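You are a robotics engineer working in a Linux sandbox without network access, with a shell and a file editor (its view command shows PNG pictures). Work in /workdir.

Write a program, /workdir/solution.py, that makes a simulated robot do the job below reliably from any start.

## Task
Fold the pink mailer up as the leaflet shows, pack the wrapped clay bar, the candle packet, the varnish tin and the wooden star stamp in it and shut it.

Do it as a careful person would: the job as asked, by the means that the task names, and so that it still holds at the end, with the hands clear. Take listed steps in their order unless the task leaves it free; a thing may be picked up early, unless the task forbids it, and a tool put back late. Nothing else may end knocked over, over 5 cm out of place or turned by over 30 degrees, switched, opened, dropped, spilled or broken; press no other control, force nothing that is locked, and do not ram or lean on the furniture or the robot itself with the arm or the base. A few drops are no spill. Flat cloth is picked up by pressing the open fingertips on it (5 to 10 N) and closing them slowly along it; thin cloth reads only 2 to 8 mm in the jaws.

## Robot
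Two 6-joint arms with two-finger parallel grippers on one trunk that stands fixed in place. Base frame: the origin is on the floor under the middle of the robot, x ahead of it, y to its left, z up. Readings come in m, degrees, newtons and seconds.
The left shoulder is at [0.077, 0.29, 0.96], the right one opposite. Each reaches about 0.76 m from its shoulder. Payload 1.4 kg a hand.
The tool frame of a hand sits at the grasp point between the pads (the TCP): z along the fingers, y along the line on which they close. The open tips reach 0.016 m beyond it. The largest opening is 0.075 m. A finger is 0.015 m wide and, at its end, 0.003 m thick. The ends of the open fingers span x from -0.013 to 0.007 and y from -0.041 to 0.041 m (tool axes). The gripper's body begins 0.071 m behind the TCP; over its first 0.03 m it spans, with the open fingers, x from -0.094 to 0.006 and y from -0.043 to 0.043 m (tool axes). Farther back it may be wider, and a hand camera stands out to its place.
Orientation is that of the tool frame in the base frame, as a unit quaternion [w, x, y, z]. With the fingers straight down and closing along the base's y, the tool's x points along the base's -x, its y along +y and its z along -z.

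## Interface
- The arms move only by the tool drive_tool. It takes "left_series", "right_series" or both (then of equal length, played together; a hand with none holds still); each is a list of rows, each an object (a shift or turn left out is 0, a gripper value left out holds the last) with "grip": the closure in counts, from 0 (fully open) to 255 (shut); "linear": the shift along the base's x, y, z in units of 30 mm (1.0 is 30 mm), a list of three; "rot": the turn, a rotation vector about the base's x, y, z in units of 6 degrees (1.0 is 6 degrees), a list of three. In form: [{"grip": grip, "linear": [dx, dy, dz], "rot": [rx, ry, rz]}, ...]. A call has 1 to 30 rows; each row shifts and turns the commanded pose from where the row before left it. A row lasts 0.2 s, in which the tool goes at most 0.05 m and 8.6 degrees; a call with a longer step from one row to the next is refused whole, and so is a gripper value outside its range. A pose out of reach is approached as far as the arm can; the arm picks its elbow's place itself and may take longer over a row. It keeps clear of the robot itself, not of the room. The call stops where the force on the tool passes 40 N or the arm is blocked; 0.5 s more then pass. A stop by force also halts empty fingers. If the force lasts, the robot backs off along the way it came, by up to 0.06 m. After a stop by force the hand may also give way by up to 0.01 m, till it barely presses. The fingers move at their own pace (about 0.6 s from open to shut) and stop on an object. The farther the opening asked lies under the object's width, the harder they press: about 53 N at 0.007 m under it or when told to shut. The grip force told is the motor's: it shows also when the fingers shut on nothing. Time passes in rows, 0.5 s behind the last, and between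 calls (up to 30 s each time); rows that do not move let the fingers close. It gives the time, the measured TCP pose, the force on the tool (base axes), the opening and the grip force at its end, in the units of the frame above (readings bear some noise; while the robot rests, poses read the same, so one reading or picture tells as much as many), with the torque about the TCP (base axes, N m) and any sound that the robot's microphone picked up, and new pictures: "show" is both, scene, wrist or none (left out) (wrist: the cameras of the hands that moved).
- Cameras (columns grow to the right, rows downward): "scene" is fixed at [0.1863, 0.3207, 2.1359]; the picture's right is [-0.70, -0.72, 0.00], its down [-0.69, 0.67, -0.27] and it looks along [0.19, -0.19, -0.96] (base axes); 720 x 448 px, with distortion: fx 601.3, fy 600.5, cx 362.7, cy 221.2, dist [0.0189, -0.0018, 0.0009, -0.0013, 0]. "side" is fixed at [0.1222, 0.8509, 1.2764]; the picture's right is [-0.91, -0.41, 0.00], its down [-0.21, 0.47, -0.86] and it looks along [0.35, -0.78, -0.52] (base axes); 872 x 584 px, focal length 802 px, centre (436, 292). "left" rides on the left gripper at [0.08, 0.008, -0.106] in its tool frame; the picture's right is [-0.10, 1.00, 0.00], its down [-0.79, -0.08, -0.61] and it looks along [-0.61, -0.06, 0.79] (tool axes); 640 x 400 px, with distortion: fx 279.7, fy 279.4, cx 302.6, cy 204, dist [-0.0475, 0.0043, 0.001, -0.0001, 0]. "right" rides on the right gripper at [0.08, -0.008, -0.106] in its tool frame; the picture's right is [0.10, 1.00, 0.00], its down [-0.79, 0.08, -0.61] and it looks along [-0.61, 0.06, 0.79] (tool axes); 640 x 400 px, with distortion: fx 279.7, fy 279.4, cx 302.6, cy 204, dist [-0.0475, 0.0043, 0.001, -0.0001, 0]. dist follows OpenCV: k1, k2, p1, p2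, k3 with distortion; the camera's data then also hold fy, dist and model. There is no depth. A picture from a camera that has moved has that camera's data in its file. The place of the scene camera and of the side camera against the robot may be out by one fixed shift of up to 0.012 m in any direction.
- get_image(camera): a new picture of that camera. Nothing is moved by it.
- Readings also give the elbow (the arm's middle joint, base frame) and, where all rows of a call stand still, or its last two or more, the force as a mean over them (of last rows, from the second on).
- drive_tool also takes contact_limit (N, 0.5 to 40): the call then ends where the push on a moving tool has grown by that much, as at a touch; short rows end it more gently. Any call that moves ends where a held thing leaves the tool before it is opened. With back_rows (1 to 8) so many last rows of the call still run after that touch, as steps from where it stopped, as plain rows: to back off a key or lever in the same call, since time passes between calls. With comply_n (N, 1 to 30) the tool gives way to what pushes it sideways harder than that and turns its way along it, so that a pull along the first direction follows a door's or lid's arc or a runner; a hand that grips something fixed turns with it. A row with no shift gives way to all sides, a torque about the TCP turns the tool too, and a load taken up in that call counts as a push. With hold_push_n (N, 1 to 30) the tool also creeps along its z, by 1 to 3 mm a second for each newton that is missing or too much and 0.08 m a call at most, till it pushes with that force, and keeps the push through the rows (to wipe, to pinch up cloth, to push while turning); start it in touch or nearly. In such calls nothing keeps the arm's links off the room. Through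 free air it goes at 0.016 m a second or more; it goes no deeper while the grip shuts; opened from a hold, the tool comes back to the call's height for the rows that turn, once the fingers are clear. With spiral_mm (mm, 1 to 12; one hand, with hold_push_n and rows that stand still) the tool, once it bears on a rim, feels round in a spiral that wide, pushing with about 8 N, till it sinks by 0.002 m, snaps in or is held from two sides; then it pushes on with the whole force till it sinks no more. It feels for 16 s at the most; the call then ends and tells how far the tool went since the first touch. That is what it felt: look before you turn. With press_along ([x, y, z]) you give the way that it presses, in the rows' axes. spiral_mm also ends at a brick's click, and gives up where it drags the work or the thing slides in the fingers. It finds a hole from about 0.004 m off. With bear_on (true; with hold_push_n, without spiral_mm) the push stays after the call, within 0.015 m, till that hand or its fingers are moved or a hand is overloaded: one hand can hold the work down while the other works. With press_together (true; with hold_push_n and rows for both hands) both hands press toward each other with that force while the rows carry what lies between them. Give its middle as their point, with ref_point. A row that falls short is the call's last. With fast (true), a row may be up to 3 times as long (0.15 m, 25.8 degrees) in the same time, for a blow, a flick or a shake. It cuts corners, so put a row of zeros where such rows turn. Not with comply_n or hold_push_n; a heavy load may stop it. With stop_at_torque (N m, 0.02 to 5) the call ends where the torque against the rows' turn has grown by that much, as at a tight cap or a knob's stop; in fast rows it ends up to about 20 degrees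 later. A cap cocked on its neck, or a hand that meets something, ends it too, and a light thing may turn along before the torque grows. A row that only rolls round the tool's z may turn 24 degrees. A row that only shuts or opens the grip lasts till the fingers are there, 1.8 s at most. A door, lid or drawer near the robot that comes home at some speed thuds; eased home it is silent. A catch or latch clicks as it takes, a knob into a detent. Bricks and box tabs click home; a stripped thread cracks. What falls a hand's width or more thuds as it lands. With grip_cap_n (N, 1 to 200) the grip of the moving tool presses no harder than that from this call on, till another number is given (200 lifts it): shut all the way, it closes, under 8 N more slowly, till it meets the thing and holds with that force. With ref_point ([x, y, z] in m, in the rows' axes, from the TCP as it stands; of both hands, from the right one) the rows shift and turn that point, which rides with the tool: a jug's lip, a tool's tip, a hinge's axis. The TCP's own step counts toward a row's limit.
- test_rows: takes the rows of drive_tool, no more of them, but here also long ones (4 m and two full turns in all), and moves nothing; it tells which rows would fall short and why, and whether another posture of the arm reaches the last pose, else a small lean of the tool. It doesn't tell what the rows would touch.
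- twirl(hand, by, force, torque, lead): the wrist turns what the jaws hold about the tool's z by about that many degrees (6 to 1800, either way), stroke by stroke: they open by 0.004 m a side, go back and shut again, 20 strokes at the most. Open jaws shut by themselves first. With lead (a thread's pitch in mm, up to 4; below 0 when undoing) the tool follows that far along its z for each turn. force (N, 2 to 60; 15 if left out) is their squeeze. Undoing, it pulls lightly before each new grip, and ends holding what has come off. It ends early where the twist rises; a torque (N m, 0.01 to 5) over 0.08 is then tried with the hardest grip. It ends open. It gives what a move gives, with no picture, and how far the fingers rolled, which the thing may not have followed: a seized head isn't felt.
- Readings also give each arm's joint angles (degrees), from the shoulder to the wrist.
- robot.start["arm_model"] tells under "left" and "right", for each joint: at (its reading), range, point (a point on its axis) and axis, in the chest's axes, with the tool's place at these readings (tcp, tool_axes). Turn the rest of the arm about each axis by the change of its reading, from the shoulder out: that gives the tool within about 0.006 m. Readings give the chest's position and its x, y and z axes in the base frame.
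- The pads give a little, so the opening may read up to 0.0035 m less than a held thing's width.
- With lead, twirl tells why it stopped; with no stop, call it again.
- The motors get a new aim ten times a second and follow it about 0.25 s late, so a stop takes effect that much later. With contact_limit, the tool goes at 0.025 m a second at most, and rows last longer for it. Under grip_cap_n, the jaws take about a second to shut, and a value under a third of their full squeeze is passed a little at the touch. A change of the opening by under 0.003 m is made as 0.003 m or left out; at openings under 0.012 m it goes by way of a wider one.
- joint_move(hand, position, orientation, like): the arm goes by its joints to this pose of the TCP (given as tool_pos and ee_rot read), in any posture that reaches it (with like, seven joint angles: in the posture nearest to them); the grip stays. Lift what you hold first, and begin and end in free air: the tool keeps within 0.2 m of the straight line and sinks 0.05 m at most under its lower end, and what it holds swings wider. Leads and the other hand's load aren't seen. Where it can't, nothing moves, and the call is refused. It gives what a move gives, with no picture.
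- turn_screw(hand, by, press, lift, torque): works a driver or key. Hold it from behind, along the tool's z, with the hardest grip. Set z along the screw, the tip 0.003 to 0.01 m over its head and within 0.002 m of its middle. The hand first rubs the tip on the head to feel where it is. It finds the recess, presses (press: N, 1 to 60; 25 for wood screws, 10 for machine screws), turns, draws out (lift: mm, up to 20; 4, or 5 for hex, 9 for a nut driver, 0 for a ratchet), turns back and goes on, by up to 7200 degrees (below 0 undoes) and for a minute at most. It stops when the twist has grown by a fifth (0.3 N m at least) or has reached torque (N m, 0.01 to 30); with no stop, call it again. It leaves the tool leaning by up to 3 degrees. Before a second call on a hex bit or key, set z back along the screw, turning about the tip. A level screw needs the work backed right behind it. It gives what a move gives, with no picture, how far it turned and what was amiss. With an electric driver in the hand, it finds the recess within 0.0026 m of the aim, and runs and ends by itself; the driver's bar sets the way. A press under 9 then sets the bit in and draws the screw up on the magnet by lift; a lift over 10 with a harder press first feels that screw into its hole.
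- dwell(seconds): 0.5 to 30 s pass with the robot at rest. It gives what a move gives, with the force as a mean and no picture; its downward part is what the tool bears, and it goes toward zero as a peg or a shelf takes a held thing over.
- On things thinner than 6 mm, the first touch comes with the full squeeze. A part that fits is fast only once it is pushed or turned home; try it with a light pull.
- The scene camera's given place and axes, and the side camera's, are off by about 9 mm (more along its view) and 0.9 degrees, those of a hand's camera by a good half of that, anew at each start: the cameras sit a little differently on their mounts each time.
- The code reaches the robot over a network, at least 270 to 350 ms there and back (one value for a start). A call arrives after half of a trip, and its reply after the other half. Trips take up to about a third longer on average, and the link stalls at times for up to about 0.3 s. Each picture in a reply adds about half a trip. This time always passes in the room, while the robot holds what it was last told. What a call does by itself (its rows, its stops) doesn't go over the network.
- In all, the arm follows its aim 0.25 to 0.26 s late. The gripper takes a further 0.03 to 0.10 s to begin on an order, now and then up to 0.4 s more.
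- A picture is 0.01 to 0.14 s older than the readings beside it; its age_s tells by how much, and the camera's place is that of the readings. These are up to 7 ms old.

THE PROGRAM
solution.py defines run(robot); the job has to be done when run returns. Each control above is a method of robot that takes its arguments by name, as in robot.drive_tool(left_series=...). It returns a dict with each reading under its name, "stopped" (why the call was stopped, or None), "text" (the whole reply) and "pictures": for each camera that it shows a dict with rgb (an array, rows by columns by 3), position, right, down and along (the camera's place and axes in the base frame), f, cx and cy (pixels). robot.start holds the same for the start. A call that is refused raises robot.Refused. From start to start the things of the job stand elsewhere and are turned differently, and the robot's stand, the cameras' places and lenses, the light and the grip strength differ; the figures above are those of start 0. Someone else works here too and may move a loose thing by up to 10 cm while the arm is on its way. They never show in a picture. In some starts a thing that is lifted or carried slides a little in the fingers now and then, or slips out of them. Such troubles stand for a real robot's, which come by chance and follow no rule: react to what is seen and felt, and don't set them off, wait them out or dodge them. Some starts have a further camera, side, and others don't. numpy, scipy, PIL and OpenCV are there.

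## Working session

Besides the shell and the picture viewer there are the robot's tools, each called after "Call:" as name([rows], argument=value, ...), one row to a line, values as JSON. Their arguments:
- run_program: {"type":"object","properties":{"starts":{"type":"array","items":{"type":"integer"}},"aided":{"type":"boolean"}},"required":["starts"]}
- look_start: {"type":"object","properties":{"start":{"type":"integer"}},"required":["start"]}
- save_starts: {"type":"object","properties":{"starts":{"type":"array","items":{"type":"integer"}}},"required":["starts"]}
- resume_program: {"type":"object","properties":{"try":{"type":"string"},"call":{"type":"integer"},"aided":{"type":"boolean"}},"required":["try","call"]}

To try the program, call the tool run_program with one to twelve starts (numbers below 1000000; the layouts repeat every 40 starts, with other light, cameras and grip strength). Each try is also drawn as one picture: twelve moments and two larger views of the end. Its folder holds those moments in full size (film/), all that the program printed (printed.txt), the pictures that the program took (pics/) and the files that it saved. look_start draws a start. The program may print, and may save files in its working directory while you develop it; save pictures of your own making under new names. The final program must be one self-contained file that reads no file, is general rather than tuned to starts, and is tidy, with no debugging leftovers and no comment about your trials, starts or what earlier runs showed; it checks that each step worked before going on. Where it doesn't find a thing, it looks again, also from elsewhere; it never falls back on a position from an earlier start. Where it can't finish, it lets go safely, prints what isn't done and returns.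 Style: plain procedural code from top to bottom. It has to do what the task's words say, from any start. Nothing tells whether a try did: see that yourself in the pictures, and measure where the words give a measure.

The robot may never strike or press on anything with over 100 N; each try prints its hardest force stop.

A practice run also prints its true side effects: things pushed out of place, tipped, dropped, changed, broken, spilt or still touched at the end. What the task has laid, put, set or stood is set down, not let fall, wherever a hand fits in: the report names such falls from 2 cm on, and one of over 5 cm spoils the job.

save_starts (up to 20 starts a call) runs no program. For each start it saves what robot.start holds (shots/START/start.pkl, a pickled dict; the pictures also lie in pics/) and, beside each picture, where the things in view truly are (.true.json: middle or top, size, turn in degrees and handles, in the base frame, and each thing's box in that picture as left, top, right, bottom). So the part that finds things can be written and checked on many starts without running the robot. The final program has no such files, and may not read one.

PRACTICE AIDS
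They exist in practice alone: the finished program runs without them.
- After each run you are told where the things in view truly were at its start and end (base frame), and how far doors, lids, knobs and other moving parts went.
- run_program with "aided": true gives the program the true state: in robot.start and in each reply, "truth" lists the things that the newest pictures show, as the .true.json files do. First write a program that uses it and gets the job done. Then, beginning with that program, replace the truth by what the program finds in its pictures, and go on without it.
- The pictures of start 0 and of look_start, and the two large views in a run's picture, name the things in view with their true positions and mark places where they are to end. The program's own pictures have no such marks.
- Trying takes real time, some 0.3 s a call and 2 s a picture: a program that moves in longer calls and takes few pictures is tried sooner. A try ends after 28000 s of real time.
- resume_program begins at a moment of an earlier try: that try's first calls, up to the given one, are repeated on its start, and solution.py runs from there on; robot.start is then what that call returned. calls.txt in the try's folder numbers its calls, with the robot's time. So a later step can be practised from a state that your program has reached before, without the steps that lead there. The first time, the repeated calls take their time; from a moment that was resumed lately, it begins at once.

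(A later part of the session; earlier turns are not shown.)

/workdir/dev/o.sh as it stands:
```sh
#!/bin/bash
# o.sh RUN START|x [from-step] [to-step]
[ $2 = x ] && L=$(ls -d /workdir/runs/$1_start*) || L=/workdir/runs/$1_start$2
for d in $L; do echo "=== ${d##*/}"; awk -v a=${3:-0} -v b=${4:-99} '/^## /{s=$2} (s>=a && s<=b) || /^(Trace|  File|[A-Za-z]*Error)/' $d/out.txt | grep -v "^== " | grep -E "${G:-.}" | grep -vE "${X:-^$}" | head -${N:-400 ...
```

```bash
cd /workdir; cat src/a_core.py
```

```text
"""Fold the pink mailer, pack the four things in it and shut it.

Lengths are in millimetres and angles in degrees throughout. The mailer's own frame has its
origin on the table under the middle of its floor, x to its right wall and y to its lid.
"""
import re
from contextlib import suppress
from itertools import chain as chained, islice, product

import cv2
import numpy as np
from scipy.spatial import cKDTree
from scipy.spatial.distance import cdist

HANDS = ("left", "right")
SIDE = {"left": 1, "right": -1}
TABLE = 740.0
CARD = 3.0
UP = np.array([0.0, 0.0, 1.0])
S = {}


class Setback(Exception):
    """A step has not worked; the text says how."""


def other(hand):
    return HANDS[1 - HANDS.index(hand)]


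# ---------------------------------------------------------------- rotations

def turn(vector):
    return cv2.Rodrigues(np.radians(np.asarray(vector, float)))[0]


def turn_of(matrix):
    return np.degrees(cv2.Rodrigues(np.ascontiguousarray(matrix))[0].ravel())


def about_z(angle):
    return turn([0, 0, angle])


def wrap(angle):
    return (angle + 180) % 360 - 180


def unit(v):
    return np.asarray(v, float) / np.linalg.norm(v)


def bearing(v):
    return np.degrees(np.arctan2(v[1], v[0]))


def square_up(matrix):
    u, _, v = np.linalg.svd(matrix)
    return u @ v


def from_quaternion(q):
    sine = np.linalg.norm(q[1:])
    return turn(np.array(q[1:]) / max(sine, 1e-9) * 2 * np.degrees(np.arctan2(sine, q[0])))


def to_quaternion(matrix):
    v = np.radians(turn_of(matrix))
    angle = max(np.linalg.norm(v), 1e-9)
    return [float(np.cos(angle / 2))] + [float(x) for x in v / angle * np.sin(angle / 2)]


def attitude(heading, pitch=0.0, roll=0.0):
    """Fingers down, heels to the heading; pitch swings the tips there, roll swings them to its left."""
    return about_z(heading) @ turn([roll, 0, 0]) @ turn([0, -pitch, 0]) @ np.diag([-1.0, 1.0, -1.0])


# ---------------------------------------------------------------- the arms

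JOINTS = [0, 1, 3, 4, 5, 6]
STIFFNESS = np.array([80.0, 80.0, 80.0, 10.0, 10.0, 10.0])       # N m per radian
DEAD_BAND = np.array([0.25, 1.3, 0.9, 0.9, 0.75, 0.55])          # lag that friction causes
SAG = np.array([0.0, 0.07, 0.1, 0.6, 0.6, 0.0])                  # degrees per N m of weight
LINK_MASS = np.array([1.47, 0.98, 0.47, 0.4, 0.6])
TIP = np.array([0.0, 0.0, 16.0])
OPEN = 75.0
# Calibration: joint offsets, turn and shift of the base, turn and shift of the hand's camera.
CAL_SPREAD = np.array([1.2, 1.2, 0.8, 2.8, 1.2, 4.0, 0.5, 0.8, 1.0, 7, 5, 2, 0.35, 0.35, 0.35, 5, 5, 5])


def read_joints(hand):
    """The joint angles, refined with the finer reading of the tool's pose."""
    reply = S["reply"]
    place = np.array(reply[hand + "_tool_pos"]) * 1000
    q = np.array(reply[hand + "_joint angles"])[JOINTS]
    finer = solve(S[hand], place, from_quaternion(reply[hand + "_ee_rot"]), q)[0]
    return q + np.clip(finer - q, -0.05, 0.05)


def set_up_arms(robot):
    S.clear()
    S.update(robot=robot, reply=robot.start, box=None, folds={}, items={}, fixtures=np.zeros((1, 3)),
             scene=None, load=None, sightings=[], fingertips={}, heard=[], holder=None, draw=0.0, landings=0)
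    chest = np.array(robot.start["chest position"]) * 1000
    for hand in HANDS:
        model = robot.start["arm_model"][hand]
        axis = np.array(model["axis"])[JOINTS]
        S[hand] = arm = dict(
            at=np.array(model["at"])[JOINTS], limits=np.array(model["range"])[JOINTS],
            point=np.array(model["point"])[JOINTS] * 1000 + chest,
            axis=axis / np.linalg.norm(axis, axis=1)[:, None],
            tcp=np.array(model["tcp"]) * 1000 + chest, axes=square_up(np.array(model["tool_axes"]).T),
            cal=np.zeros(18), dead=DEAD_BAND.copy(), bias=np.zeros(6), drag=np.zeros(6),
            push=np.zeros(6), width=OPEN, lags=[])
        arm["q"] = arm["aim"] = read_joints(hand)
        arm["sent"] = chain(arm, arm["q"])[:2]
        lens = robot.start["pictures"][hand]
        place, axes = arm["sent"]
        arm["mount"] = (axes.T @ (np.array(lens["position"]) * 1000 - place),
                        axes.T @ square_up(np.c_[lens["right"], lens["down"], lens["along"]]))


def chain(arm, q):
    """Place and axes of the TCP by the arm's model, and a point on each joint with its axis."""
    axes, shift = np.eye(3), np.zeros(3)
    points, lines = np.empty((6, 3)), np.empty((6, 3))
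    for i in range(6):
        points[i], lines[i] = axes @ arm["point"][i] + shift, axes @ arm["axis"][i]
        axes = axes @ turn(arm["axis"][i] * (q[i] - arm["at"][i]))
        shift = points[i] - axes @ arm["point"][i]
    return axes @ arm["tcp"] + shift, axes @ arm["axes"], points, lines


def solve(arm, place, axes, q):
    """Joint angles near q that put the model's TCP there, and by how much they miss."""
    q = np.array(q, float)
    for _ in range(40):
        p, a, points, lines = chain(arm, q)
        miss = np.r_[place - p, np.radians(turn_of(axes @ a.T)) * 200]
        if np.linalg.norm(miss) < 0.01:
            break
        jacobian = np.vstack([np.cross(lines, p - points).T, lines.T * 200])
        step = jacobian.T @ np.linalg.solve(jacobian @ jacobian.T + 4 * np.eye(6), miss)
        q += np.degrees(step * min(1, 0.3 / np.abs(step).max()))
    return q, np.linalg.norm(miss)


def sag(arm, q):
    _, axes, p, lines = chain(arm, q)
    centres = np.array([(p[1] + p[2]) / 2, (p[2] + p[3]) / 2, (p[3] + p[4]) / 2, p[4], p[5] + 20 * axes[:, 2]])
    torque = np.zeros(6)
    for j in range(1, 5):
        lever = LINK_MASS[j - 1:] @ (centres[j - 1:] - p[j]) / 1000
        torque[j] = 9.81 * (lever[0] * lines[j, 1] - lever[1] * lines[j, 0])
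    return SAG * torque


BASE_PIVOT = np.array([430.0, 0.0, TABLE])


def true_pose(arm, q, cal=None):
    """Where the fingertips truly are at these readings, and the tool's axes."""
    cal = arm["cal"] if cal is None else cal
    place, axes = chain(arm, q + cal[:6] + sag(arm, q))[:2]
    base = turn(cal[6:9])
    return base @ (place + axes @ TIP - BASE_PIVOT) + BASE_PIVOT + cal[9:12], base @ axes


def camera_pose(arm, q, cal=None):
    cal = arm["cal"] if cal is None else cal
    tip, axes = true_pose(arm, q, cal)
    return tip + axes @ (arm["mount"][0] + cal[15:18] - TIP), axes @ turn(cal[12:15]) @ arm["mount"][1]


def joints_for(arm, tip, axes, near=None):
    """The readings at which the fingertips are truly there, and the room left to the joints' ends."""
    cal = arm["cal"]
    base = turn(cal[6:9])
    axes = base.T @ axes
    place = base.T @ (tip - BASE_PIVOT - cal[9:12]) + BASE_PIVOT - axes @ TIP
    if near is None:
        wrist = place - axes @ [44.0, 0.0, 166.0] - arm["point"][0]
        near = np.array([bearing(wrist), 45.0, 95.0, 30.0, 90.0, wrap(bearing(wrist) - bearing(-axes[:, 0]))])
        near[[0, 5]] *= arm["axis"][0, 2]
    q, miss = solve(arm, place, axes, near)
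    q = q - cal[:6] - sag(arm, q - cal[:6])
    room = np.minimum(q - arm["limits"][:, 0], arm["limits"][:, 1] - q)
    room[2] -= 4
    return q, room.min() if miss < 0.1 else -90.0


def tip_now(hand):
    return true_pose(S[hand], read_joints(hand))


def tip_meant(hand):
    return true_pose(S[hand], S[hand]["q"])


# ---------------------------------------------------------------- moving

def to(tip=None, axes=None, width=None, push=(0, 0, 0), free=False, step=None):
    """A waypoint: place of the fingertips, tool axes, opening, and the force that the tips are to exert
    (with the torque about them, where there are six numbers).

    A free waypoint is reached by any clear way rather than along a line; step is its own pace."""
    return dict(tip=tip, axes=axes, width=width, push=np.r_[push, np.zeros(6 - len(push))], free=free, step=step)


def yield_of(arm, q, push):
    """How far the joints give under a force at the fingertips."""
    place, axes, points, lines = chain(arm, q)
    return np.degrees((np.cross(lines, place + axes @ TIP - points) @ push[:3] + lines @ push[3:]) / 1000 / STIFFNESS)


def plan_leg(arm, start, goal, count):
    """The rows of one leg: joint angles, force and opening for each."""
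    q, push, width = start
    tip, axes = true_pose(arm, q)
    end_tip = tip if goal["tip"] is None else np.asarray(goal["tip"], float)
    end_axes = axes if goal["axes"] is None else goal["axes"]
    width = width if goal["width"] is None else goal["width"]
    swing = turn_of(end_axes @ axes.T)
    rows = []
    for k in np.arange(1, count + 1) / count:
        q, room = joints_for(arm, tip + (end_tip - tip) * k, turn(swing * k) @ axes, q)
        if room < 0:
            raise Setback("a pose that the job needs is out of reach")
        rows.append((q, push + (goal["push"] - push) * k, width))
    return rows


def leg_length(arm, start, goal, step, swing):
    poses = [true_pose(arm, start[0])] + [true_pose(arm, row[0]) for row in plan_leg(arm, start, goal, 3)]
    far = max(np.linalg.norm(b[0] - a[0]) for a, b in zip(poses, poses[1:])) * 3
    wide = max(np.linalg.norm(turn_of(b[1] @ a[1].T)) for a, b in zip(poses, poses[1:])) * 3
    firm = np.linalg.norm((goal["push"] - start[1])[:3]) / 4
    return int(np.ceil(max(far / (goal["step"] or step), wide / swing, firm, 1) - 1e-6))


def move(left=None, right=None, step=30.0, swing=7.0, rest=0, show=None, **options):
    """Take one or both hands through their waypoints together; step and swing are the pace of a row."""
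    ways = {hand: way if isinstance(way, list) else [way]
            for hand, way in zip(HANDS, (left, right)) if way is not None}
    for hand in list(ways):
        if ways[hand][0]["free"]:
            travel(hand, ways[hand][0], show if len(ways[hand]) == 1 else None)
            ways[hand] = ways[hand][1:]
    ways = {hand: way for hand, way in ways.items() if way}
    if not ways:
        return
    plans = {hand: [(S[hand]["q"], S[hand]["push"], S[hand]["width"])] for hand in ways}
    for leg in range(max(map(len, ways.values()))):
        goals = {hand: way[leg] if leg < len(way) else to(push=way[-1]["push"]) for hand, way in ways.items()}
        count = max(leg_length(S[hand], plans[hand][-1], goals[hand], step, swing) for hand in ways)
        for hand in ways:
            plans[hand] += plan_leg(S[hand], plans[hand][-1], goals[hand], count)
    aims = {hand: [aim_for(S[hand], *row) for row in plan[1:] + plan[-1:] * rest] for hand, plan in plans.items()}
    send(aims, show, 1, **options)


def aim_for(arm, q, push, width):
    """The pose to command so that the soft joints come to q against friction and the force."""
    arm["drag"] = np.clip(arm["drag"] + (q - arm["q"]) / 0.15, -1, 1)
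    arm.update(q=q, push=push, width=width)
    aim = q + arm["drag"] * arm["dead"] + arm["bias"] + yield_of(arm, q, push)
    arm["aim"] = np.clip(aim, arm["limits"][:, 0] + 0.5, arm["limits"][:, 1] - 0.5)
    return chain(arm, arm["aim"])[:2] + (width,)


def shift_between(start, end):
    return end[0] - start[0], turn_of(end[1] @ start[1].T)


def part_way(start, end, share):
    shift, swing = shift_between(start, end)
    return (start[0] + share * shift, turn(share * swing) @ start[1]) + end[2:]


def row_between(start, end):
    shift, swing = shift_between(start, end)
    return dict(linear=(shift / 30).tolist(), rot=(swing / 6).tolist(), grip=int(round(255 * max(0, 1 - end[2] / OPEN))))


def send(aims, show=None, jolts=0, **options):
    """Command the poses in turn; go on where card has slid out of the jaws, and after so many stops by force."""
    ways, count = {hand: [S[hand]["sent"]] for hand in aims}, 0
    for goals in zip(*aims.values()):
        shifts = [shift_between(way[-1], goal) for way, goal in zip(ways.values(), goals)]
        parts = int(max(max(np.linalg.norm(shift) / 49.5, np.linalg.norm(swing) / 8.5) for shift, swing in shifts)) + 1
        count += parts
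        for way, goal in zip(ways.values(), goals):
            way += [part_way(way[-1], goal, k / parts) for k in range(1, parts + 1)]
    for first in range(0, count, 30):
        series = {hand + "_series": list(map(row_between, way[first:first + 30], way[first + 1:])) for hand, way in ways.items()}
        reply = call("drive_tool", **series, **(dict(options, show=show) if show and first + 30 >= count else options))
        cut = re.search(r"row (\d+)", reply["text"])
        done = min(first + (int(cut[1]) if cut else 30), count)
        for hand, way in ways.items():
            S[hand]["sent"] = way[done][:2]
        if reply["stopped"]:
            # A stop puts the commanded pose of both arms where they are.
            idle = {hand: [S[hand]["sent"] + (S[hand]["width"],)] * 2 for hand in HANDS if hand not in ways}
            for hand in HANDS:
                S[hand]["sent"] = chain(S[hand], read_joints(hand))[:2]
            jolts -= "passed its limit" in reply["text"]
            if jolts < 0 or not re.search("left the tool|passed its limit", reply["text"]):
                cut_short(reply["stopped"])
            send(idle)
            return send({hand: way[min(done + 1, count):] for hand, way in ways.items()}, show, jolts, **options)
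        for hand, short in re.findall(r"(left|right) hand out of reach.*?short by ([\d.]+) m", reply["text"]):
            before, after = (pose[:2] for pose in ways[hand][done - 1:done + 1])
            S[hand]["sent"] = part_way(after, before, min(1, 1000 * float(short) / (np.linalg.norm(after[0] - before[0]) + 1e-6)))
        if "out of reach" in reply["text"]:
            cut_short("out of reach")


def cut_short(why):
    """Give up a move; what follows goes on from where the arms are."""
    for hand in HANDS:
        q = read_joints(hand)
        S[hand].update(q=q, aim=q, push=np.zeros(6), drag=np.zeros(6))
    raise Setback(f"a move was cut short: {why}")


def call(name, **arguments):
    try:
        reply = getattr(S["robot"], name)(**arguments)
    except S["robot"].Refused as refusal:
        cut_short(refusal)
    if "clock" in reply:
        S["reply"] = reply
    S["heard"] += re.findall("click", reply["text"])
    return reply


def drive(hand, way, **pace):
    move(**{hand: way}, **pace)


def opening(hand):
    return S["reply"][hand + "_width"] * 1000


def squeeze(hand):
    return S["reply"][hand + "_grasp_force"]


def astray(hand):
    return tip_now(hand)[0] - tip_meant(hand)[0]


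def insist(holds, fault):
    if not holds:
        raise Setback(fault)


def anchor(hand):
    """Set the commanded pose outright, in free air, so that the rows count from a known place."""
    arm = S[hand]
    place, axes = chain(arm, arm["q"])[:2]
    like = np.insert(arm["q"], 2, 0.0).tolist()
    call("joint_move", hand=hand, position=(place / 1000).tolist(), orientation=to_quaternion(axes), like=like)
    arm.update(sent=(place, axes), aim=arm["q"].copy(), drag=np.zeros(6))


def learn_friction(hand):
    """Refit each joint's lag from the moves that ended in free air."""
    arm = S[hand]
    arm["lags"].append((arm["drag"].copy(), arm["aim"] - read_joints(hand)))
    drag, lag = (np.array(x) for x in zip(*arm["lags"][-24:]))
    for j in range(6):
        sure = np.abs(drag[:, j]) > 0.99
        rows = np.vstack([np.c_[drag[sure, j], np.ones(sure.sum())], np.eye(2)])
        arm["dead"][j], arm["bias"][j] = np.linalg.lstsq(rows, np.r_[lag[sure, j], DEAD_BAND[j], 0], rcond=None)[0]


def give_of(arm, q):
    """How far the fingertips give way for each newton, as a matrix."""
    place, axes, points, lines = chain(arm, q)
    levers = np.cross(lines, place + axes @ TIP - points)
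    return levers.T @ (levers / STIFFNESS[:, None]) / 1000


def force_short(hand):
    """The further force that would bring the fingertips to where they are meant to be."""
    arm = S[hand]
    return np.linalg.solve(give_of(arm, arm["q"]) + 1.5 * np.eye(3), tip_meant(hand)[0] - tip_now(hand)[0])


def strive(hand, way, more):
    """Go to a waypoint with some more force than it asks; gives what to add at the next one, by how far this falls short."""
    drive(hand, dict(way, push=way["push"] + np.r_[more, 0, 0, 0]), step=6, swing=4, rest=2)
    return more + 0.5 * force_short(hand)
```

View /workdir/runs/101_start249/film.png

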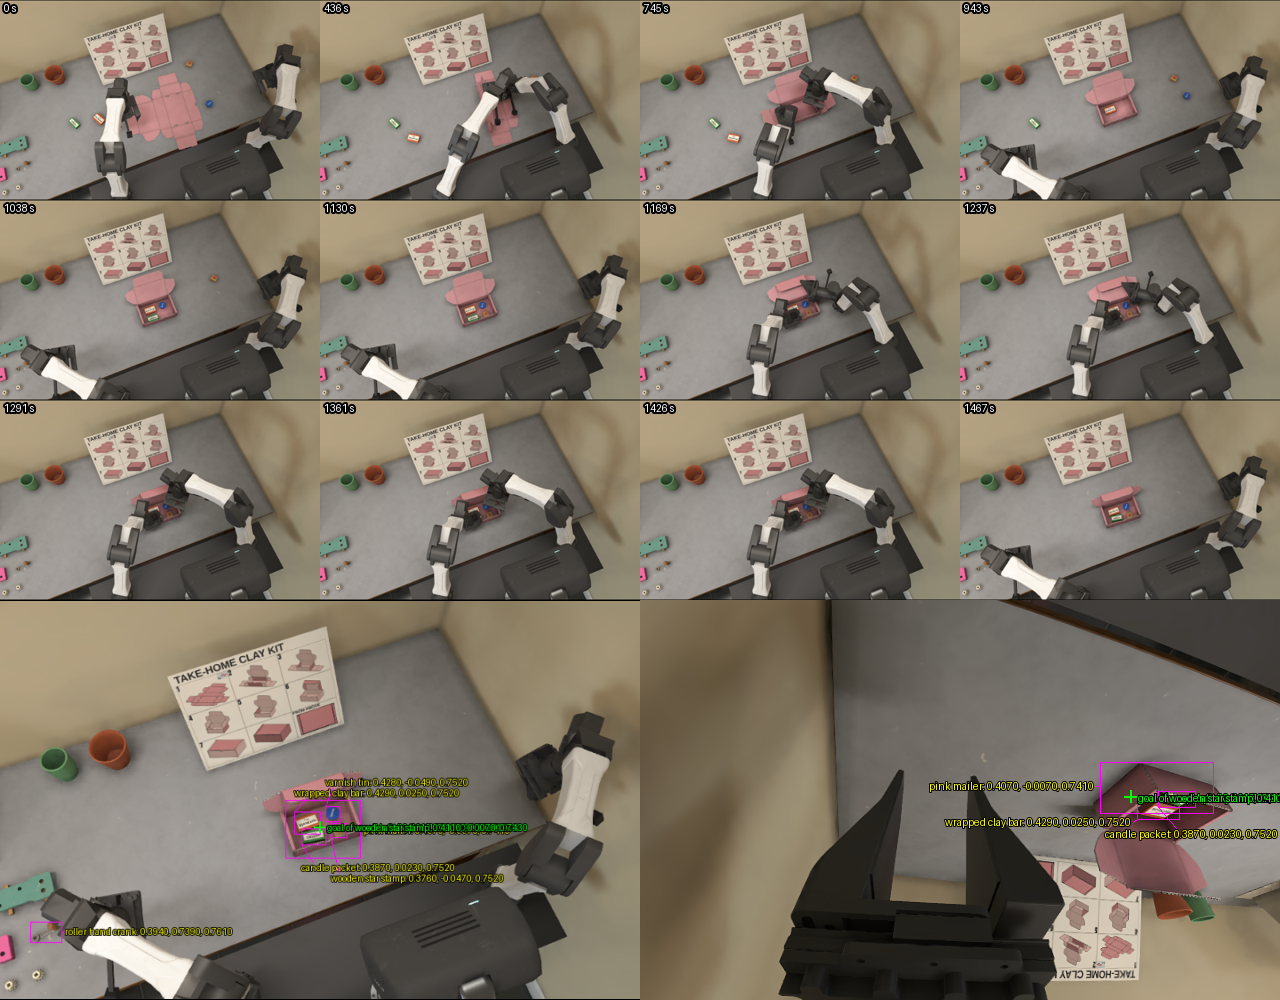

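```bash
cd /workdir; grep -n "blocked" runs/101_start249/calls.txt | cut -c1-900 | head -20; ls runs/101_start249/film; G="Setback|   at|Not done|folded, packed|passed its|Trace|Error|blocked|== 18" W=200 dev/o.sh 101 249 | tail -50
```

```text
00_0s.png
01_436s.png
02_745s.png
03_943s.png
04_1038s.png
05_1130s.png
06_1169s.png
07_1237s.png
08_1291s.png
09_1361s.png
10_1426s.png
11_1467s.png
=== 101_start249
 ! 110 drive_tool stopped in row 6 (right hand): the arm was blocked
Setback: a move was cut short: stopped in row 6 (right hand): the arm was blocked
 at clear_away:2207>park:1373>pick_up:1306>cut_short:323
 ! 115 drive_tool stopped in row 11 (right hand): the arm was blocked
Setback: the jaws have missed the star stamp
 at pack:2232>put_in:1388>pick_up:1313
 ! 591 drive_tool stopped in row 14 (right hand): the arm was blocked
Setback: a move was cut short: stopped in row 14 (right hand): the arm was blocked
 at fold_lid_flaps:2068>bend_tuck:2021>cut_short:323
 ! 626 drive_tool stopped in row 6 (right hand): the arm was blocked
Setback: a move was cut short: stopped in row 6 (right hand): the arm was blocked
 at fold_lid_flaps:2068>bend_tuck:2024>cut_short:323
 ! 658 drive_tool stopped in row 6 (right hand): the arm was blocked
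Setback: a move was cut short: stopped in row 6 (right hand): the arm was blocked
 at fold_lid_flaps:2068>bend_tuck:2024>cut_short:323
 ! 688 drive_tool stopped in row 4 (right hand): the arm was blocked
Setback: a move was cut short: stopped in row 4 (right hand): the arm was blocked
 at fold_lid_flaps:2068>bend_tuck:2024>cut_short:323
 ! 722 drive_tool stopped in row 6 (right hand): the arm was blocked
Setback: a move was cut short: stopped in row 6 (right hand): the arm was blocked
 at fold_lid_flaps:2068>bend_tuck:2024>cut_short:323
Not done: fold the lid's flaps; shut the lid
```

```bash
cd /workdir; cat src/a_shape.py; cat tmp/ck.py; cat tmp/c3.py
```

```text
# ---------------------------------------------------------------- the mailer's shape

def both_halves(half):
    return np.vstack([half, np.array(half)[::-1] * [-1, 1]])


# Each panel as it lies flat: the panel that it hangs on, how far out their crease is and which way, its outline.
PANELS = {
    "floor": (None, 0.0, (0, 0), both_halves([(93.3, -56.5), (93.3, 56.5)])),
    "front": ("floor", 56.5, (0, -1), both_halves([(7, -107.5), (10.5, -115.2), (91, -115.2), (91, -56.5)])),
    "back": ("floor", 56.5, (0, 1), both_halves([(91, 56.5), (91, 115.5)])),
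    "lid": ("back", 115.5, (0, 1), both_halves([(82, 115.5), (82, 225)])),
    "tuck": ("lid", 225.0, (0, 1), both_halves([(78.5, 225), (78.5, 254), (76.5, 262.5), (72, 269.8), (65, 275.2), (56, 277.4)]))}
EAR = np.array([(90, 58.7), (139.5, 58.7), (143.3, 63), (143.3, 97.5), (117.8, 111.4), (90, 113.3)])
SIDE_PANELS = {
    "front ear": ("front", 90.0, (EAR * [1, -1])[::-1]),
    "back ear": ("back", 90.0, EAR),
    "wall": ("floor", 93.3, [(93.3, -57.9), (152.3, -57.9), (152.3, 57.9), (93.3, 57.9)]),
    "top": ("{} wall", 152.3, [(152.3, -54.3), (159.1, -54.3), (159.1, 54.3), (152.3, 54.3)]),
    "inner": ("{} top", 159.1, [(159.1, -54), (217, -50.8), (217, -41), (219.7, -38.5), (219.7, -20.5), (217, -18),
                                (217, 18), (219.7, 20.5), (219.7, 38.5), (217, 41), (217, 50.8), (159.1, 54)]),
    "wing": ("lid", 82.0, [(82, 117), (86, 117), (98.7, 122.6), (109.5, 131.2), (117.5, 140.2), (124.3, 149.3),
                           (133, 164), (133, 200.7), (82, 218)])}
PANELS.update({f"{side} {name}": (parent.format(side), crease, (-SIDE[side], 0),
                                  (np.array(outline) * [-SIDE[side], 1])[::-SIDE[side]])
               for side in HANDS for name, (parent, crease, outline) in SIDE_PANELS.items()})


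def placed(box, points):
    """From the mailer's frame to the robot's; box is its x, y and turn."""
    return np.asarray(points, float) @ about_z(box[2]).T + [box[0], box[1], TABLE]


def panel_poses(box, folds):
    """For each panel, the turn and shift that take its flat outline to where it is."""
    poses = {None: (about_z(box[2]), placed(box, [0, 0, CARD / 2]))}
    for name, (parent, crease, outward, _) in PANELS.items():
        out = np.array([*outward, 0.0])
        bend = turn(folds.get(name, 0.0) * np.array([out[1], -out[0], 0.0]))
        axes, shift = poses[parent]
        poses[name] = (axes @ bend, shift + axes @ (out - bend @ out) * crease)
    return poses


def flat(points):
    return np.c_[points, np.zeros(len(points))]


def speckle(outline, gap=14.0):
    """Points all over a panel."""
    xs, ys = (np.arange(low + gap / 2, high, gap) for low, high in zip(outline.min(0), outline.max(0)))
    inside = [(x, y) for x in xs for y in ys if cv2.pointPolygonTest(outline.astype(np.float32), (x, y), False) > 0]
    rim = [np.linspace(a, b, int(np.linalg.norm(b - a) / gap) + 2)[1:] for a, b in zip(outline, np.roll(outline, -1, 0))]
    return flat(np.vstack(rim + inside))


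SPECKLES = {name: speckle(panel[3]) for name, panel in PANELS.items()}


def mailer_points(box, folds):
    poses = panel_poses(box, folds)
    return np.vstack([SPECKLES[name] @ poses[name][0].T + poses[name][1] for name in PANELS])


# ---------------------------------------------------------------- the things that go in it

# Length, width, the heights between which it is coloured, that colour, and whether it has a white label.
ITEMS = {"clay bar": (62, 40, 1, 18, (0.72, -0.7), True),
         "candle packet": (60, 30, 1, 18, (-0.68, -0.73), True),
         "varnish tin": (39, 39, 12, 19, (-0.72, 0.7), False),
         "star stamp": (34, 34, 1, 18, (0.55, -0.83), False)}


def item_outline(name):
    half = np.array(ITEMS[name][:2]) / 2
    if name == "varnish tin":
        return half * [about_z(angle)[:2, 0] for angle in range(0, 360, 20)]
    return half * [(1, 1), (1, -1), (-1, -1), (-1, 1)]


SPECKLES.update({name: speckle(item_outline(name)) + 16 * UP for name in ITEMS})


# ---------------------------------------------------------------- getting about without touching anything

def beads(start, end, first, last, count):
    """A row of balls, each as place and radius."""
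    start, end = np.r_[start, first], np.r_[end, last]
    return start + np.arange(count)[:, None] / (count - 1) * (end - start)


# In the tool's axes, from the fingertips: the gripper with its camera, and one finger at the middle.
GRIPPER = np.vstack([beads((-44, 0, -182), (-44, 0, -120), 32, 32, 3), beads((-5, 0, -150), (80, 0, -126), 9, 18, 4)]
                    + [beads((x, -30, -102), (x, 30, -102), 17, 17, 3) for x in (-80, -44, -8)])
FINGER = np.vstack([beads((0, 2, -5), (-4, 10, -72), 5, 12, 6), beads((-22, 4, -30), (-84, 9, -76), 6, 11, 5)])
MARGINS = np.array([22.0, 25.0, 15.0, 12.0])      # to the things, the other arm, the table and the robot's body


def balls(arm, q, width):
    """The arm as balls: upper arm, forearm, wrist, gripper and fingers."""
    cal = arm["cal"]
    place, axes, p, lines = chain(arm, q + cal[:6] + sag(arm, q))
    bend = p[2] + 72 * turn(-42 * lines[2]) @ unit(p[3] - p[2])
    out = np.sign(lines[4] @ (p[4] - p[5])) * lines[4]
    hand = np.vstack([GRIPPER, FINGER + [0, width / 2, 0, 0], FINGER * [1, -1, 1, 1] - [0, width / 2, 0, 0]])
    hand[:, :3] = place + (hand[:, :3] + TIP) @ axes.T
    whole = np.vstack([beads(p[1], p[2], 42, 42, 6), beads(bend, p[3], 40, 34, 7), beads(p[3], p[4] - 40 * out, 34, 34, 3),
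                       beads(p[4] + 10 * out, p[4] + 28 * out, 36, 36, 2), hand])
    whole[:, :3] = (whole[:, :3] - BASE_PIVOT) @ turn(cal[6:9]).T + BASE_PIVOT + cal[9:12]
    return whole


def surroundings(hand, apart_from=None):
    """What a hand has to keep clear of: points on the things, and the other arm as it is and as it is told to be."""
    points = [S["fixtures"]] + [placed(item, SPECKLES[name]) for name, item in S["items"].items() if name != apart_from]
    if S["box"] is not None:
        points.append(mailer_points(S["box"], S["folds"]))
    arm = S[other(hand)]
    return cKDTree(np.vstack(points)), np.vstack([balls(arm, q, arm["width"]) for q in (arm["q"], arm["aim"])])


def clearances(arm, q, width, around):
    things, rival = around
    own = balls(arm, q, width)[4:]
    centre, radius = own[:, :3], own[:, 3]
    body = np.minimum(np.maximum(centre[:, 0] - 170, centre[:, 2] - 925), np.maximum(centre[:, 0] - 80, np.abs(centre[:, 1]) - 120))
    return np.array([(things.query(centre, distance_upper_bound=120)[0] - radius).min(),
                     (cdist(centre, rival[:, :3]) - radius[:, None] - rival[:, 3]).min(),
                     (centre[:, 2] - radius).min() - TABLE, (body - radius)[2:].min()])


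def joint_steps(arm, stations, step, swing):
    """Joint angles from station to station, no further apart than that for the fingertips."""
    rows = []
    for a, b in zip(stations, stations[1:]):
        poses = [chain(arm, a + (b - a) * k)[:2] for k in (0, 0.5, 1)]
        count = 2 * max(max(np.linalg.norm(u[0] - v[0]) / step, np.linalg.norm(turn_of(u[1] @ v[1].T)) / swing)
                        for u, v in zip(poses, poses[1:]))
        rows += list(np.linspace(a, b, int(max(count, np.abs(b - a).max() / swing / 1.5)) + 2)[1:])
    return rows


def find_route(hand, goal, width):
    """Stations between the arm's joint angles and the goal's that keep it clear, and by how much they fail to."""
    arm, around = S[hand], surroundings(hand)
    ends = [(q, chain(arm, q)[0], np.minimum(clearances(arm, q, width, around), MARGINS)) for q in (arm["q"], goal)]
    low, high = (arm["limits"] + [[4, -4], [4, -4], [16, -16], [4, -4], [4, -4], [4, -4]]).T

    def fault(vias):
        total = 0.0
        for q in joint_steps(arm, [arm["q"], *vias, goal], 30, 12)[:-1]:
            need = np.min([MARGINS] + [gaps - 4 + 0.2 * np.linalg.norm(chain(arm, q)[0] - place) for _, place, gaps in ends], 0)
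            total += np.maximum(need - clearances(arm, q, width, around), 0).sum()
        return total

    def drawn_back(q, back, up):
        place, axes = chain(arm, q)[:2]
        return np.clip(solve(arm, place - back * axes[:, 2] + up * UP, axes, q)[0], low, high)
    best, chance = (fault([]), []), np.random.default_rng(0)
    shifts = [(60, 40), (0, 90), (110, 0), (60, 120)]
    for attempt in range(200):
        if best[0] < 3:
            break
        if attempt < len(shifts):
            vias = [drawn_back(q, *shifts[attempt]) for q in (arm["q"], goal)]
            vias.insert(1, np.mean(vias, 0))
        else:
            vias = np.array(best[1] or np.linspace(arm["q"], goal, 5)[1:-1])
            nudge = chance.normal(size=6) * chance.choice([5, 12, 25])
            vias = list(np.clip(vias + np.outer(chance.random(3) < 0.6, nudge), low, high))
        best = min(best, (fault(vias), vias), key=lambda route: route[0])
    return best[1], best[0]


def travel(hand, way, show=None):
    """Take a hand to a waypoint through free air."""
    arm = S[hand]
    goal, room = joints_for(arm, way["tip"], way["axes"])
    width = arm["width"] if way["width"] is None else way["width"]
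    vias, fault = find_route(hand, goal, max(width, arm["width"])) if room >= 0 else ([], np.inf)
    insist(fault <= 40, "there is no clear way for the " + hand + " arm")
    rows = joint_steps(arm, [arm["q"], *vias, goal], 45, 8) + [goal] * (2 if show else 1)
    send({hand: [aim_for(arm, q, np.zeros(6), width) for q in rows]}, show)


def is_free(hand, way, around, margin=8.0):
    """Whether the arm reaches a waypoint with room to spare, and without touching anything there."""
    q, room = joints_for(S[hand], way["tip"], way["axes"])
    return room > 5 and (clearances(S[hand], q, way["width"], around) > [margin, 15, -4, 6]).all()


def back_off():
    """Set down what is carried, let go of the card, and take both hands out of it."""
    near = [hand for hand in HANDS if clearances(S[hand], S[hand]["q"], S[hand]["width"], surroundings(hand))[[0, 2]].min() < 40
            or S[hand]["width"] < 5 and opening(hand) > 0.9]
    for hand in HANDS:
        with suppress(Setback):
            if hand not in near:
                stand_aside(hand)
    for hand in near:
        with suppress(Setback):
            if S["load"] and opening(hand) > 20 and S[hand]["width"] == 0:
                drive(hand, to(np.r_[tip_meant(hand)[0][:2], TABLE + S["load"][1][2] + CARD]), step=6, rest=2)
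            drive(hand, to(), rest=1)
        with suppress(Setback):
            S[hand]["width"] = np.clip(opening(hand) + 12, 36, OPEN)
            send({hand: [S[hand]["sent"] + (S[hand]["width"],)] * 4}, grip_cap_n=200)
    S.update(holder=None, load=None)
    for (back, up), hand in product(((45, 0), (25, 25), (0, 30), (45, 0)), near[:]):
        with suppress(Setback):
            if hand in near:
                tip, axes = tip_meant(hand)
                clear = -back * axes[:, 2] + up * UP
                drive(hand, [to(tip + 1.6 * clear), to(tip + 2 * clear + 30 * UP)], step=12)
                near.remove(hand)
import sys, pickle, glob
sys.path.insert(0, '/workdir/dev')
from sol import *
import sol
np.set_printoptions(precision=1, suppress=True, linewidth=200)
def load(run, start, step):
    f = glob.glob(f'/workdir/runs/{run}_start{start}/ck_{step:02d}_*.pkl')[0]
    keep, d = pickle.load(open(f, 'rb')); S.clear(); S.update(keep); return d
def gap(hand, way, names=None):
    q, room = joints_for(S[hand], way['tip'], way['axes'])
    b = balls(S[hand], q, way['width'] if way['width'] is not None else 0)
    poses = panel_poses(S['box'], S['folds'])
    out = {}
    for n in names or PANELS:
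        pts = SPECKLES[n] @ poses[n][0].T + poses[n][1]
        d = cdist(b[:, :3], pts).min(1) - b[:, 3]
        out[n] = (round(d.min()), int(d.argmin()))
    return round(room), out
import sys; sys.path.insert(0,'/workdir/tmp')
from ck import *
import ck
exec(open('/workdir/tmp/c1.py').read().split('for st in')[0].split('from ck import *')[1])
for st in (209,213,203,234):
    load('098', st, 16)
    S['box'] = station(165); work_with('right')
    print(st, S['box'])
    ways = {'lid5': by_tuck(5, 68, 170, 0, 5, reach=34), 'retry': by_tuck(1, 49, width=40, reach=32), 'retry2': by_tuck(10, 70, width=40, reach=32), 'mid': by_tuck(-18,82,50,50,5,reach=28)}
    for x, pitch, lean in ((50,36,0),(58,36,0),(65,36,0),(50,45,0),(58,45,0),(50,28,0),(50,20,0)):
        out, hinge = along(0,-1,0), placed(S['box'], [-x, -56.5, 11.5])
        way = to(hinge + 14*ray(out,89)[0], leaning(out, 1+lean, pitch, hinge - S['left']['point'][0]), 2, -12*UP)
        q, a = pose('left', way)
        print('   ', x, pitch, {k: gap('left', a, 2, 'right', pose('right', w)[1], 2) for k, w in ways.items()}, ck.gap('left', dict(way, width=56), ['left wall','left top', 'lid']))
```

```bash
cd /workdir; sed -n 1,5p runs/101_start249/calls.txt | cut -c1-600; ls runs/101_start249 | head -50; grep -n -B6 -A6 " ! 591\| ! 626\| ! 110 \| ! 115 " runs/101_start249/out.txt | cut -c1-330; cat dev/e3.py
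```

```text
1 1.0 s joint_move
2 2.0 s joint_move
3 5.1 s drive_tool
4 6.8 s drive_tool
5 7.1 s get_image
calls.txt
ck_01_124.1.pkl
ck_02_152.7.pkl
ck_03_161.4.pkl
ck_04_189.5.pkl
ck_05_259.2.pkl
ck_06_402.5.pkl
ck_07_487.0.pkl
ck_08_571.8.pkl
ck_09_606.8.pkl
ck_10_671.2.pkl
ck_11_707.8.pkl
ck_12_817.9.pkl
ck_13_901.0.pkl
ck_14_944.5.pkl
ck_15_990.5.pkl
ck_16_1039.3.pkl
ck_17_1131.2.pkl
ck_18_1134.8.pkl
film
film.png
out.txt
pics
printed.txt
solution.py
v_001_item.pkl
v_002_item.pkl
v_003_item.pkl
v_004_item.pkl
v_005_item.pkl
v_006_inspect.pkl
v_007_item.pkl
v_008_item.pkl
v_009_inspect.pkl
v_010_inspect.pkl
v_011_inspect.pkl
v_012_inspect.pkl
v_013_inspect.pkl
v_014_inspect.pkl
v_015_inspect.pkl
v_016_inspect.pkl
v_017_inspect.pkl
v_018_inspect.pkl
v_019_inspect.pkl
v_020_inspect.pkl
v_021_inspect.pkl
v_022_inspect.pkl
v_023_inspect.pkl
v_024_item.pkl
v_025_inspect.pkl
19-[97] carried |r [   0 -289   32] e[-2  1 -1] F[ 0  0 -3] w38.3 | 
20-[98] set |r [   1 -290    9] e[-2  1  2] F[ 1  0 -8] w38.3 | 
21-[102] item v4 varnish tin right [ 394.2 -378.6  -30.1] err[ 3.  -1.3  0. ]
22-== 04 call 103 clock 190 cpu 14
23-## 4 clear_away star stamp
24-[108] item v5 star stamp right [ 651.6 -253.9  -36.8] err[4.9 1.9 1.6]
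25:   ! 110 drive_tool stopped in row 6 (right hand): the arm was blocked; the commanded pose is now the measured one
26-Setback: a move was cut short: stopped in row 6 (right hand): the arm was blocked; the commanded pose is now the measured one
27-   at clear_away:2207>park:1373>pick_up:1306>cut_short:323
28-[111] setback |l [-66 543 127] e[0 0 0] F[ 0  0 -1] w74.8 |r [ 247 -146   -9] e[0 0 0] F[0 0 0] w62.4 | dM[0 0 0] t0 
29:   ! 115 drive_tool stopped in row 11 (right hand): the arm was blocked; the commanded pose is now the measured one
30-[123] inspect v6 err[1.8 1.4 0.1]  {} || [411.8 -89.6  -4.3] 
31-[130] item v7 star stamp right [ 639.1 -247.7  -46.5] err[ 1.7 -1.6  3.8]
32-[132] down |r [ 239 -140   13] e[0 1 4] F[ 1  1 -2] w62.1 | 
33-[134] grip |r [ 239 -140    9] e[0 1 0] F[ 1  1 -2] w33.5 | 
34-[135] carried |r [ 120 -262   36] e[2 0 1] F[ 1  0 -1] w33.5 | 
35-[136] set |r [ 118 -261   11] e[0 0 3] F[ 1  0 -4] w33.5 | 
--
163-== 18 call 575 clock 1135 cpu 58
164-## 18 fold_lid_flaps
165-[577] unmoved -878 [-1.9 -3.3  0. ]
166-[579] pinch front wall |l [-48 -55  26] e[3 2 1] F[ 0 -1 -1] w2.2 | 
167-[587] inspect v34 err[ 0.1 -1.6  0.5]  {LID=-31 TK=4} || [431.8   2.3 -89.7] F=89 B=89 LFE=90 LBE=90 LO=90 LT=90 LI=90 RFE=90 RT=88
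168-[590] pinch tuck flap |r [ 41 117 173] e[1 7 2] F[-2  4 -3] w2.2 | 
169:   ! 591 drive_tool stopped in row 14 (right hand): the arm was blocked; the commanded pose is now the measured one
170-Setback: a move was cut short: stopped in row 14 (right hand): the arm was blocked; the commanded pose is now the measured one
171-   at fold_lid_flaps:2068>bend_tuck:2021>cut_short:323
172-[592] setback |l [-50 -58  26] e[0 0 0] F[ 0  0 -1] w2.2 |r [ 41 112 134] e[0 0 0] F[0 0 0] w1.9 | dM[ 2 -1  0] t0 F=89 B=89 LID=-50 TK=132 LFE=90 LBE=90 LO=90 LT=89 LI=90
173-[606] inspect v35 err[0.8 3.6 0.4] LID+15 TK-58 {LID=-14 TK=19 LW=-0 RW=-11} || [ 436.5  -29.6 -104.7] F=89 B=89 LID=-29 TK=76 LFE=90 LBE=90 LO=90 LT=89 LI=90
174-[609] unmoved 700 [-1.3 -6.   0. ]
175-[611] pinch front wall |l [-48 -58  24] e[ 2 -1 -1] F[-1 -1  4] w2.2 | 
176-[619] inspect v36 err[-0.1 -0.7 -0.3] RW-11 {LID=-24 TK=50} || [424.9   0.2 -89.7] F=89 B=89 LFE=90 LBE=90 LO=90 LT=89 LI=90 RFE=90 RT=88
177-[622] pinch tuck flap |r [ 41  92 190] e[1 4 1] F[-1  1 -2] w2.2 | 
178-[624] tuck |r [ 43 110 124] e[  3  -3 -18] F[-4  6 -5] w1.9 |l [-54 -59  23] e[-3 -3 -3] F[  0   0 -12] w2.2 | dM[1 0 0] t0 F=89 B=90 LID=-59 TK=138 LFE=90 LBE=90 LO=90 LT=89 LI=90
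179:   ! 626 drive_tool stopped in row 6 (right hand): the arm was blocked; the commanded pose is now the measured one
180-Setback: a move was cut short: stopped in row 6 (right hand): the arm was blocked; the commanded pose is now the measured one
181-   at fold_lid_flaps:2068>bend_tuck:2024>cut_short:323
182-[627] setback |l [-52 -57  24] e[0 0 0] F[ 0  0 -1] w2.2 |r [ 42  15 181] e[0 0 0] F[0 0 0] w1.9 | dM[1 0 0] t0 F=89 TK=74 LFE=90 LBE=90 LO=90 LT=89 LI=90 RT=88
183-[641] inspect v37 err[-0.4  1.6 -0.3] TK-21 {LID=-10 TK=54 LW=4 RW=-0} || [424.8   1.2 -89.7] F=89 B=91 LID=-13 TK=74 LFE=90 LBE=90 LO=90 LT=89 LI=90
184-[644] unmoved -1764 [-6.4 -4.7  0. ]
185-[646] pinch front wall |l [-49 -59  24] e[ 1 -2 -2] F[-2 -1  4] w2.2 | 
OPT.update(lean=False, tries=7, cams='scene', only='')
```

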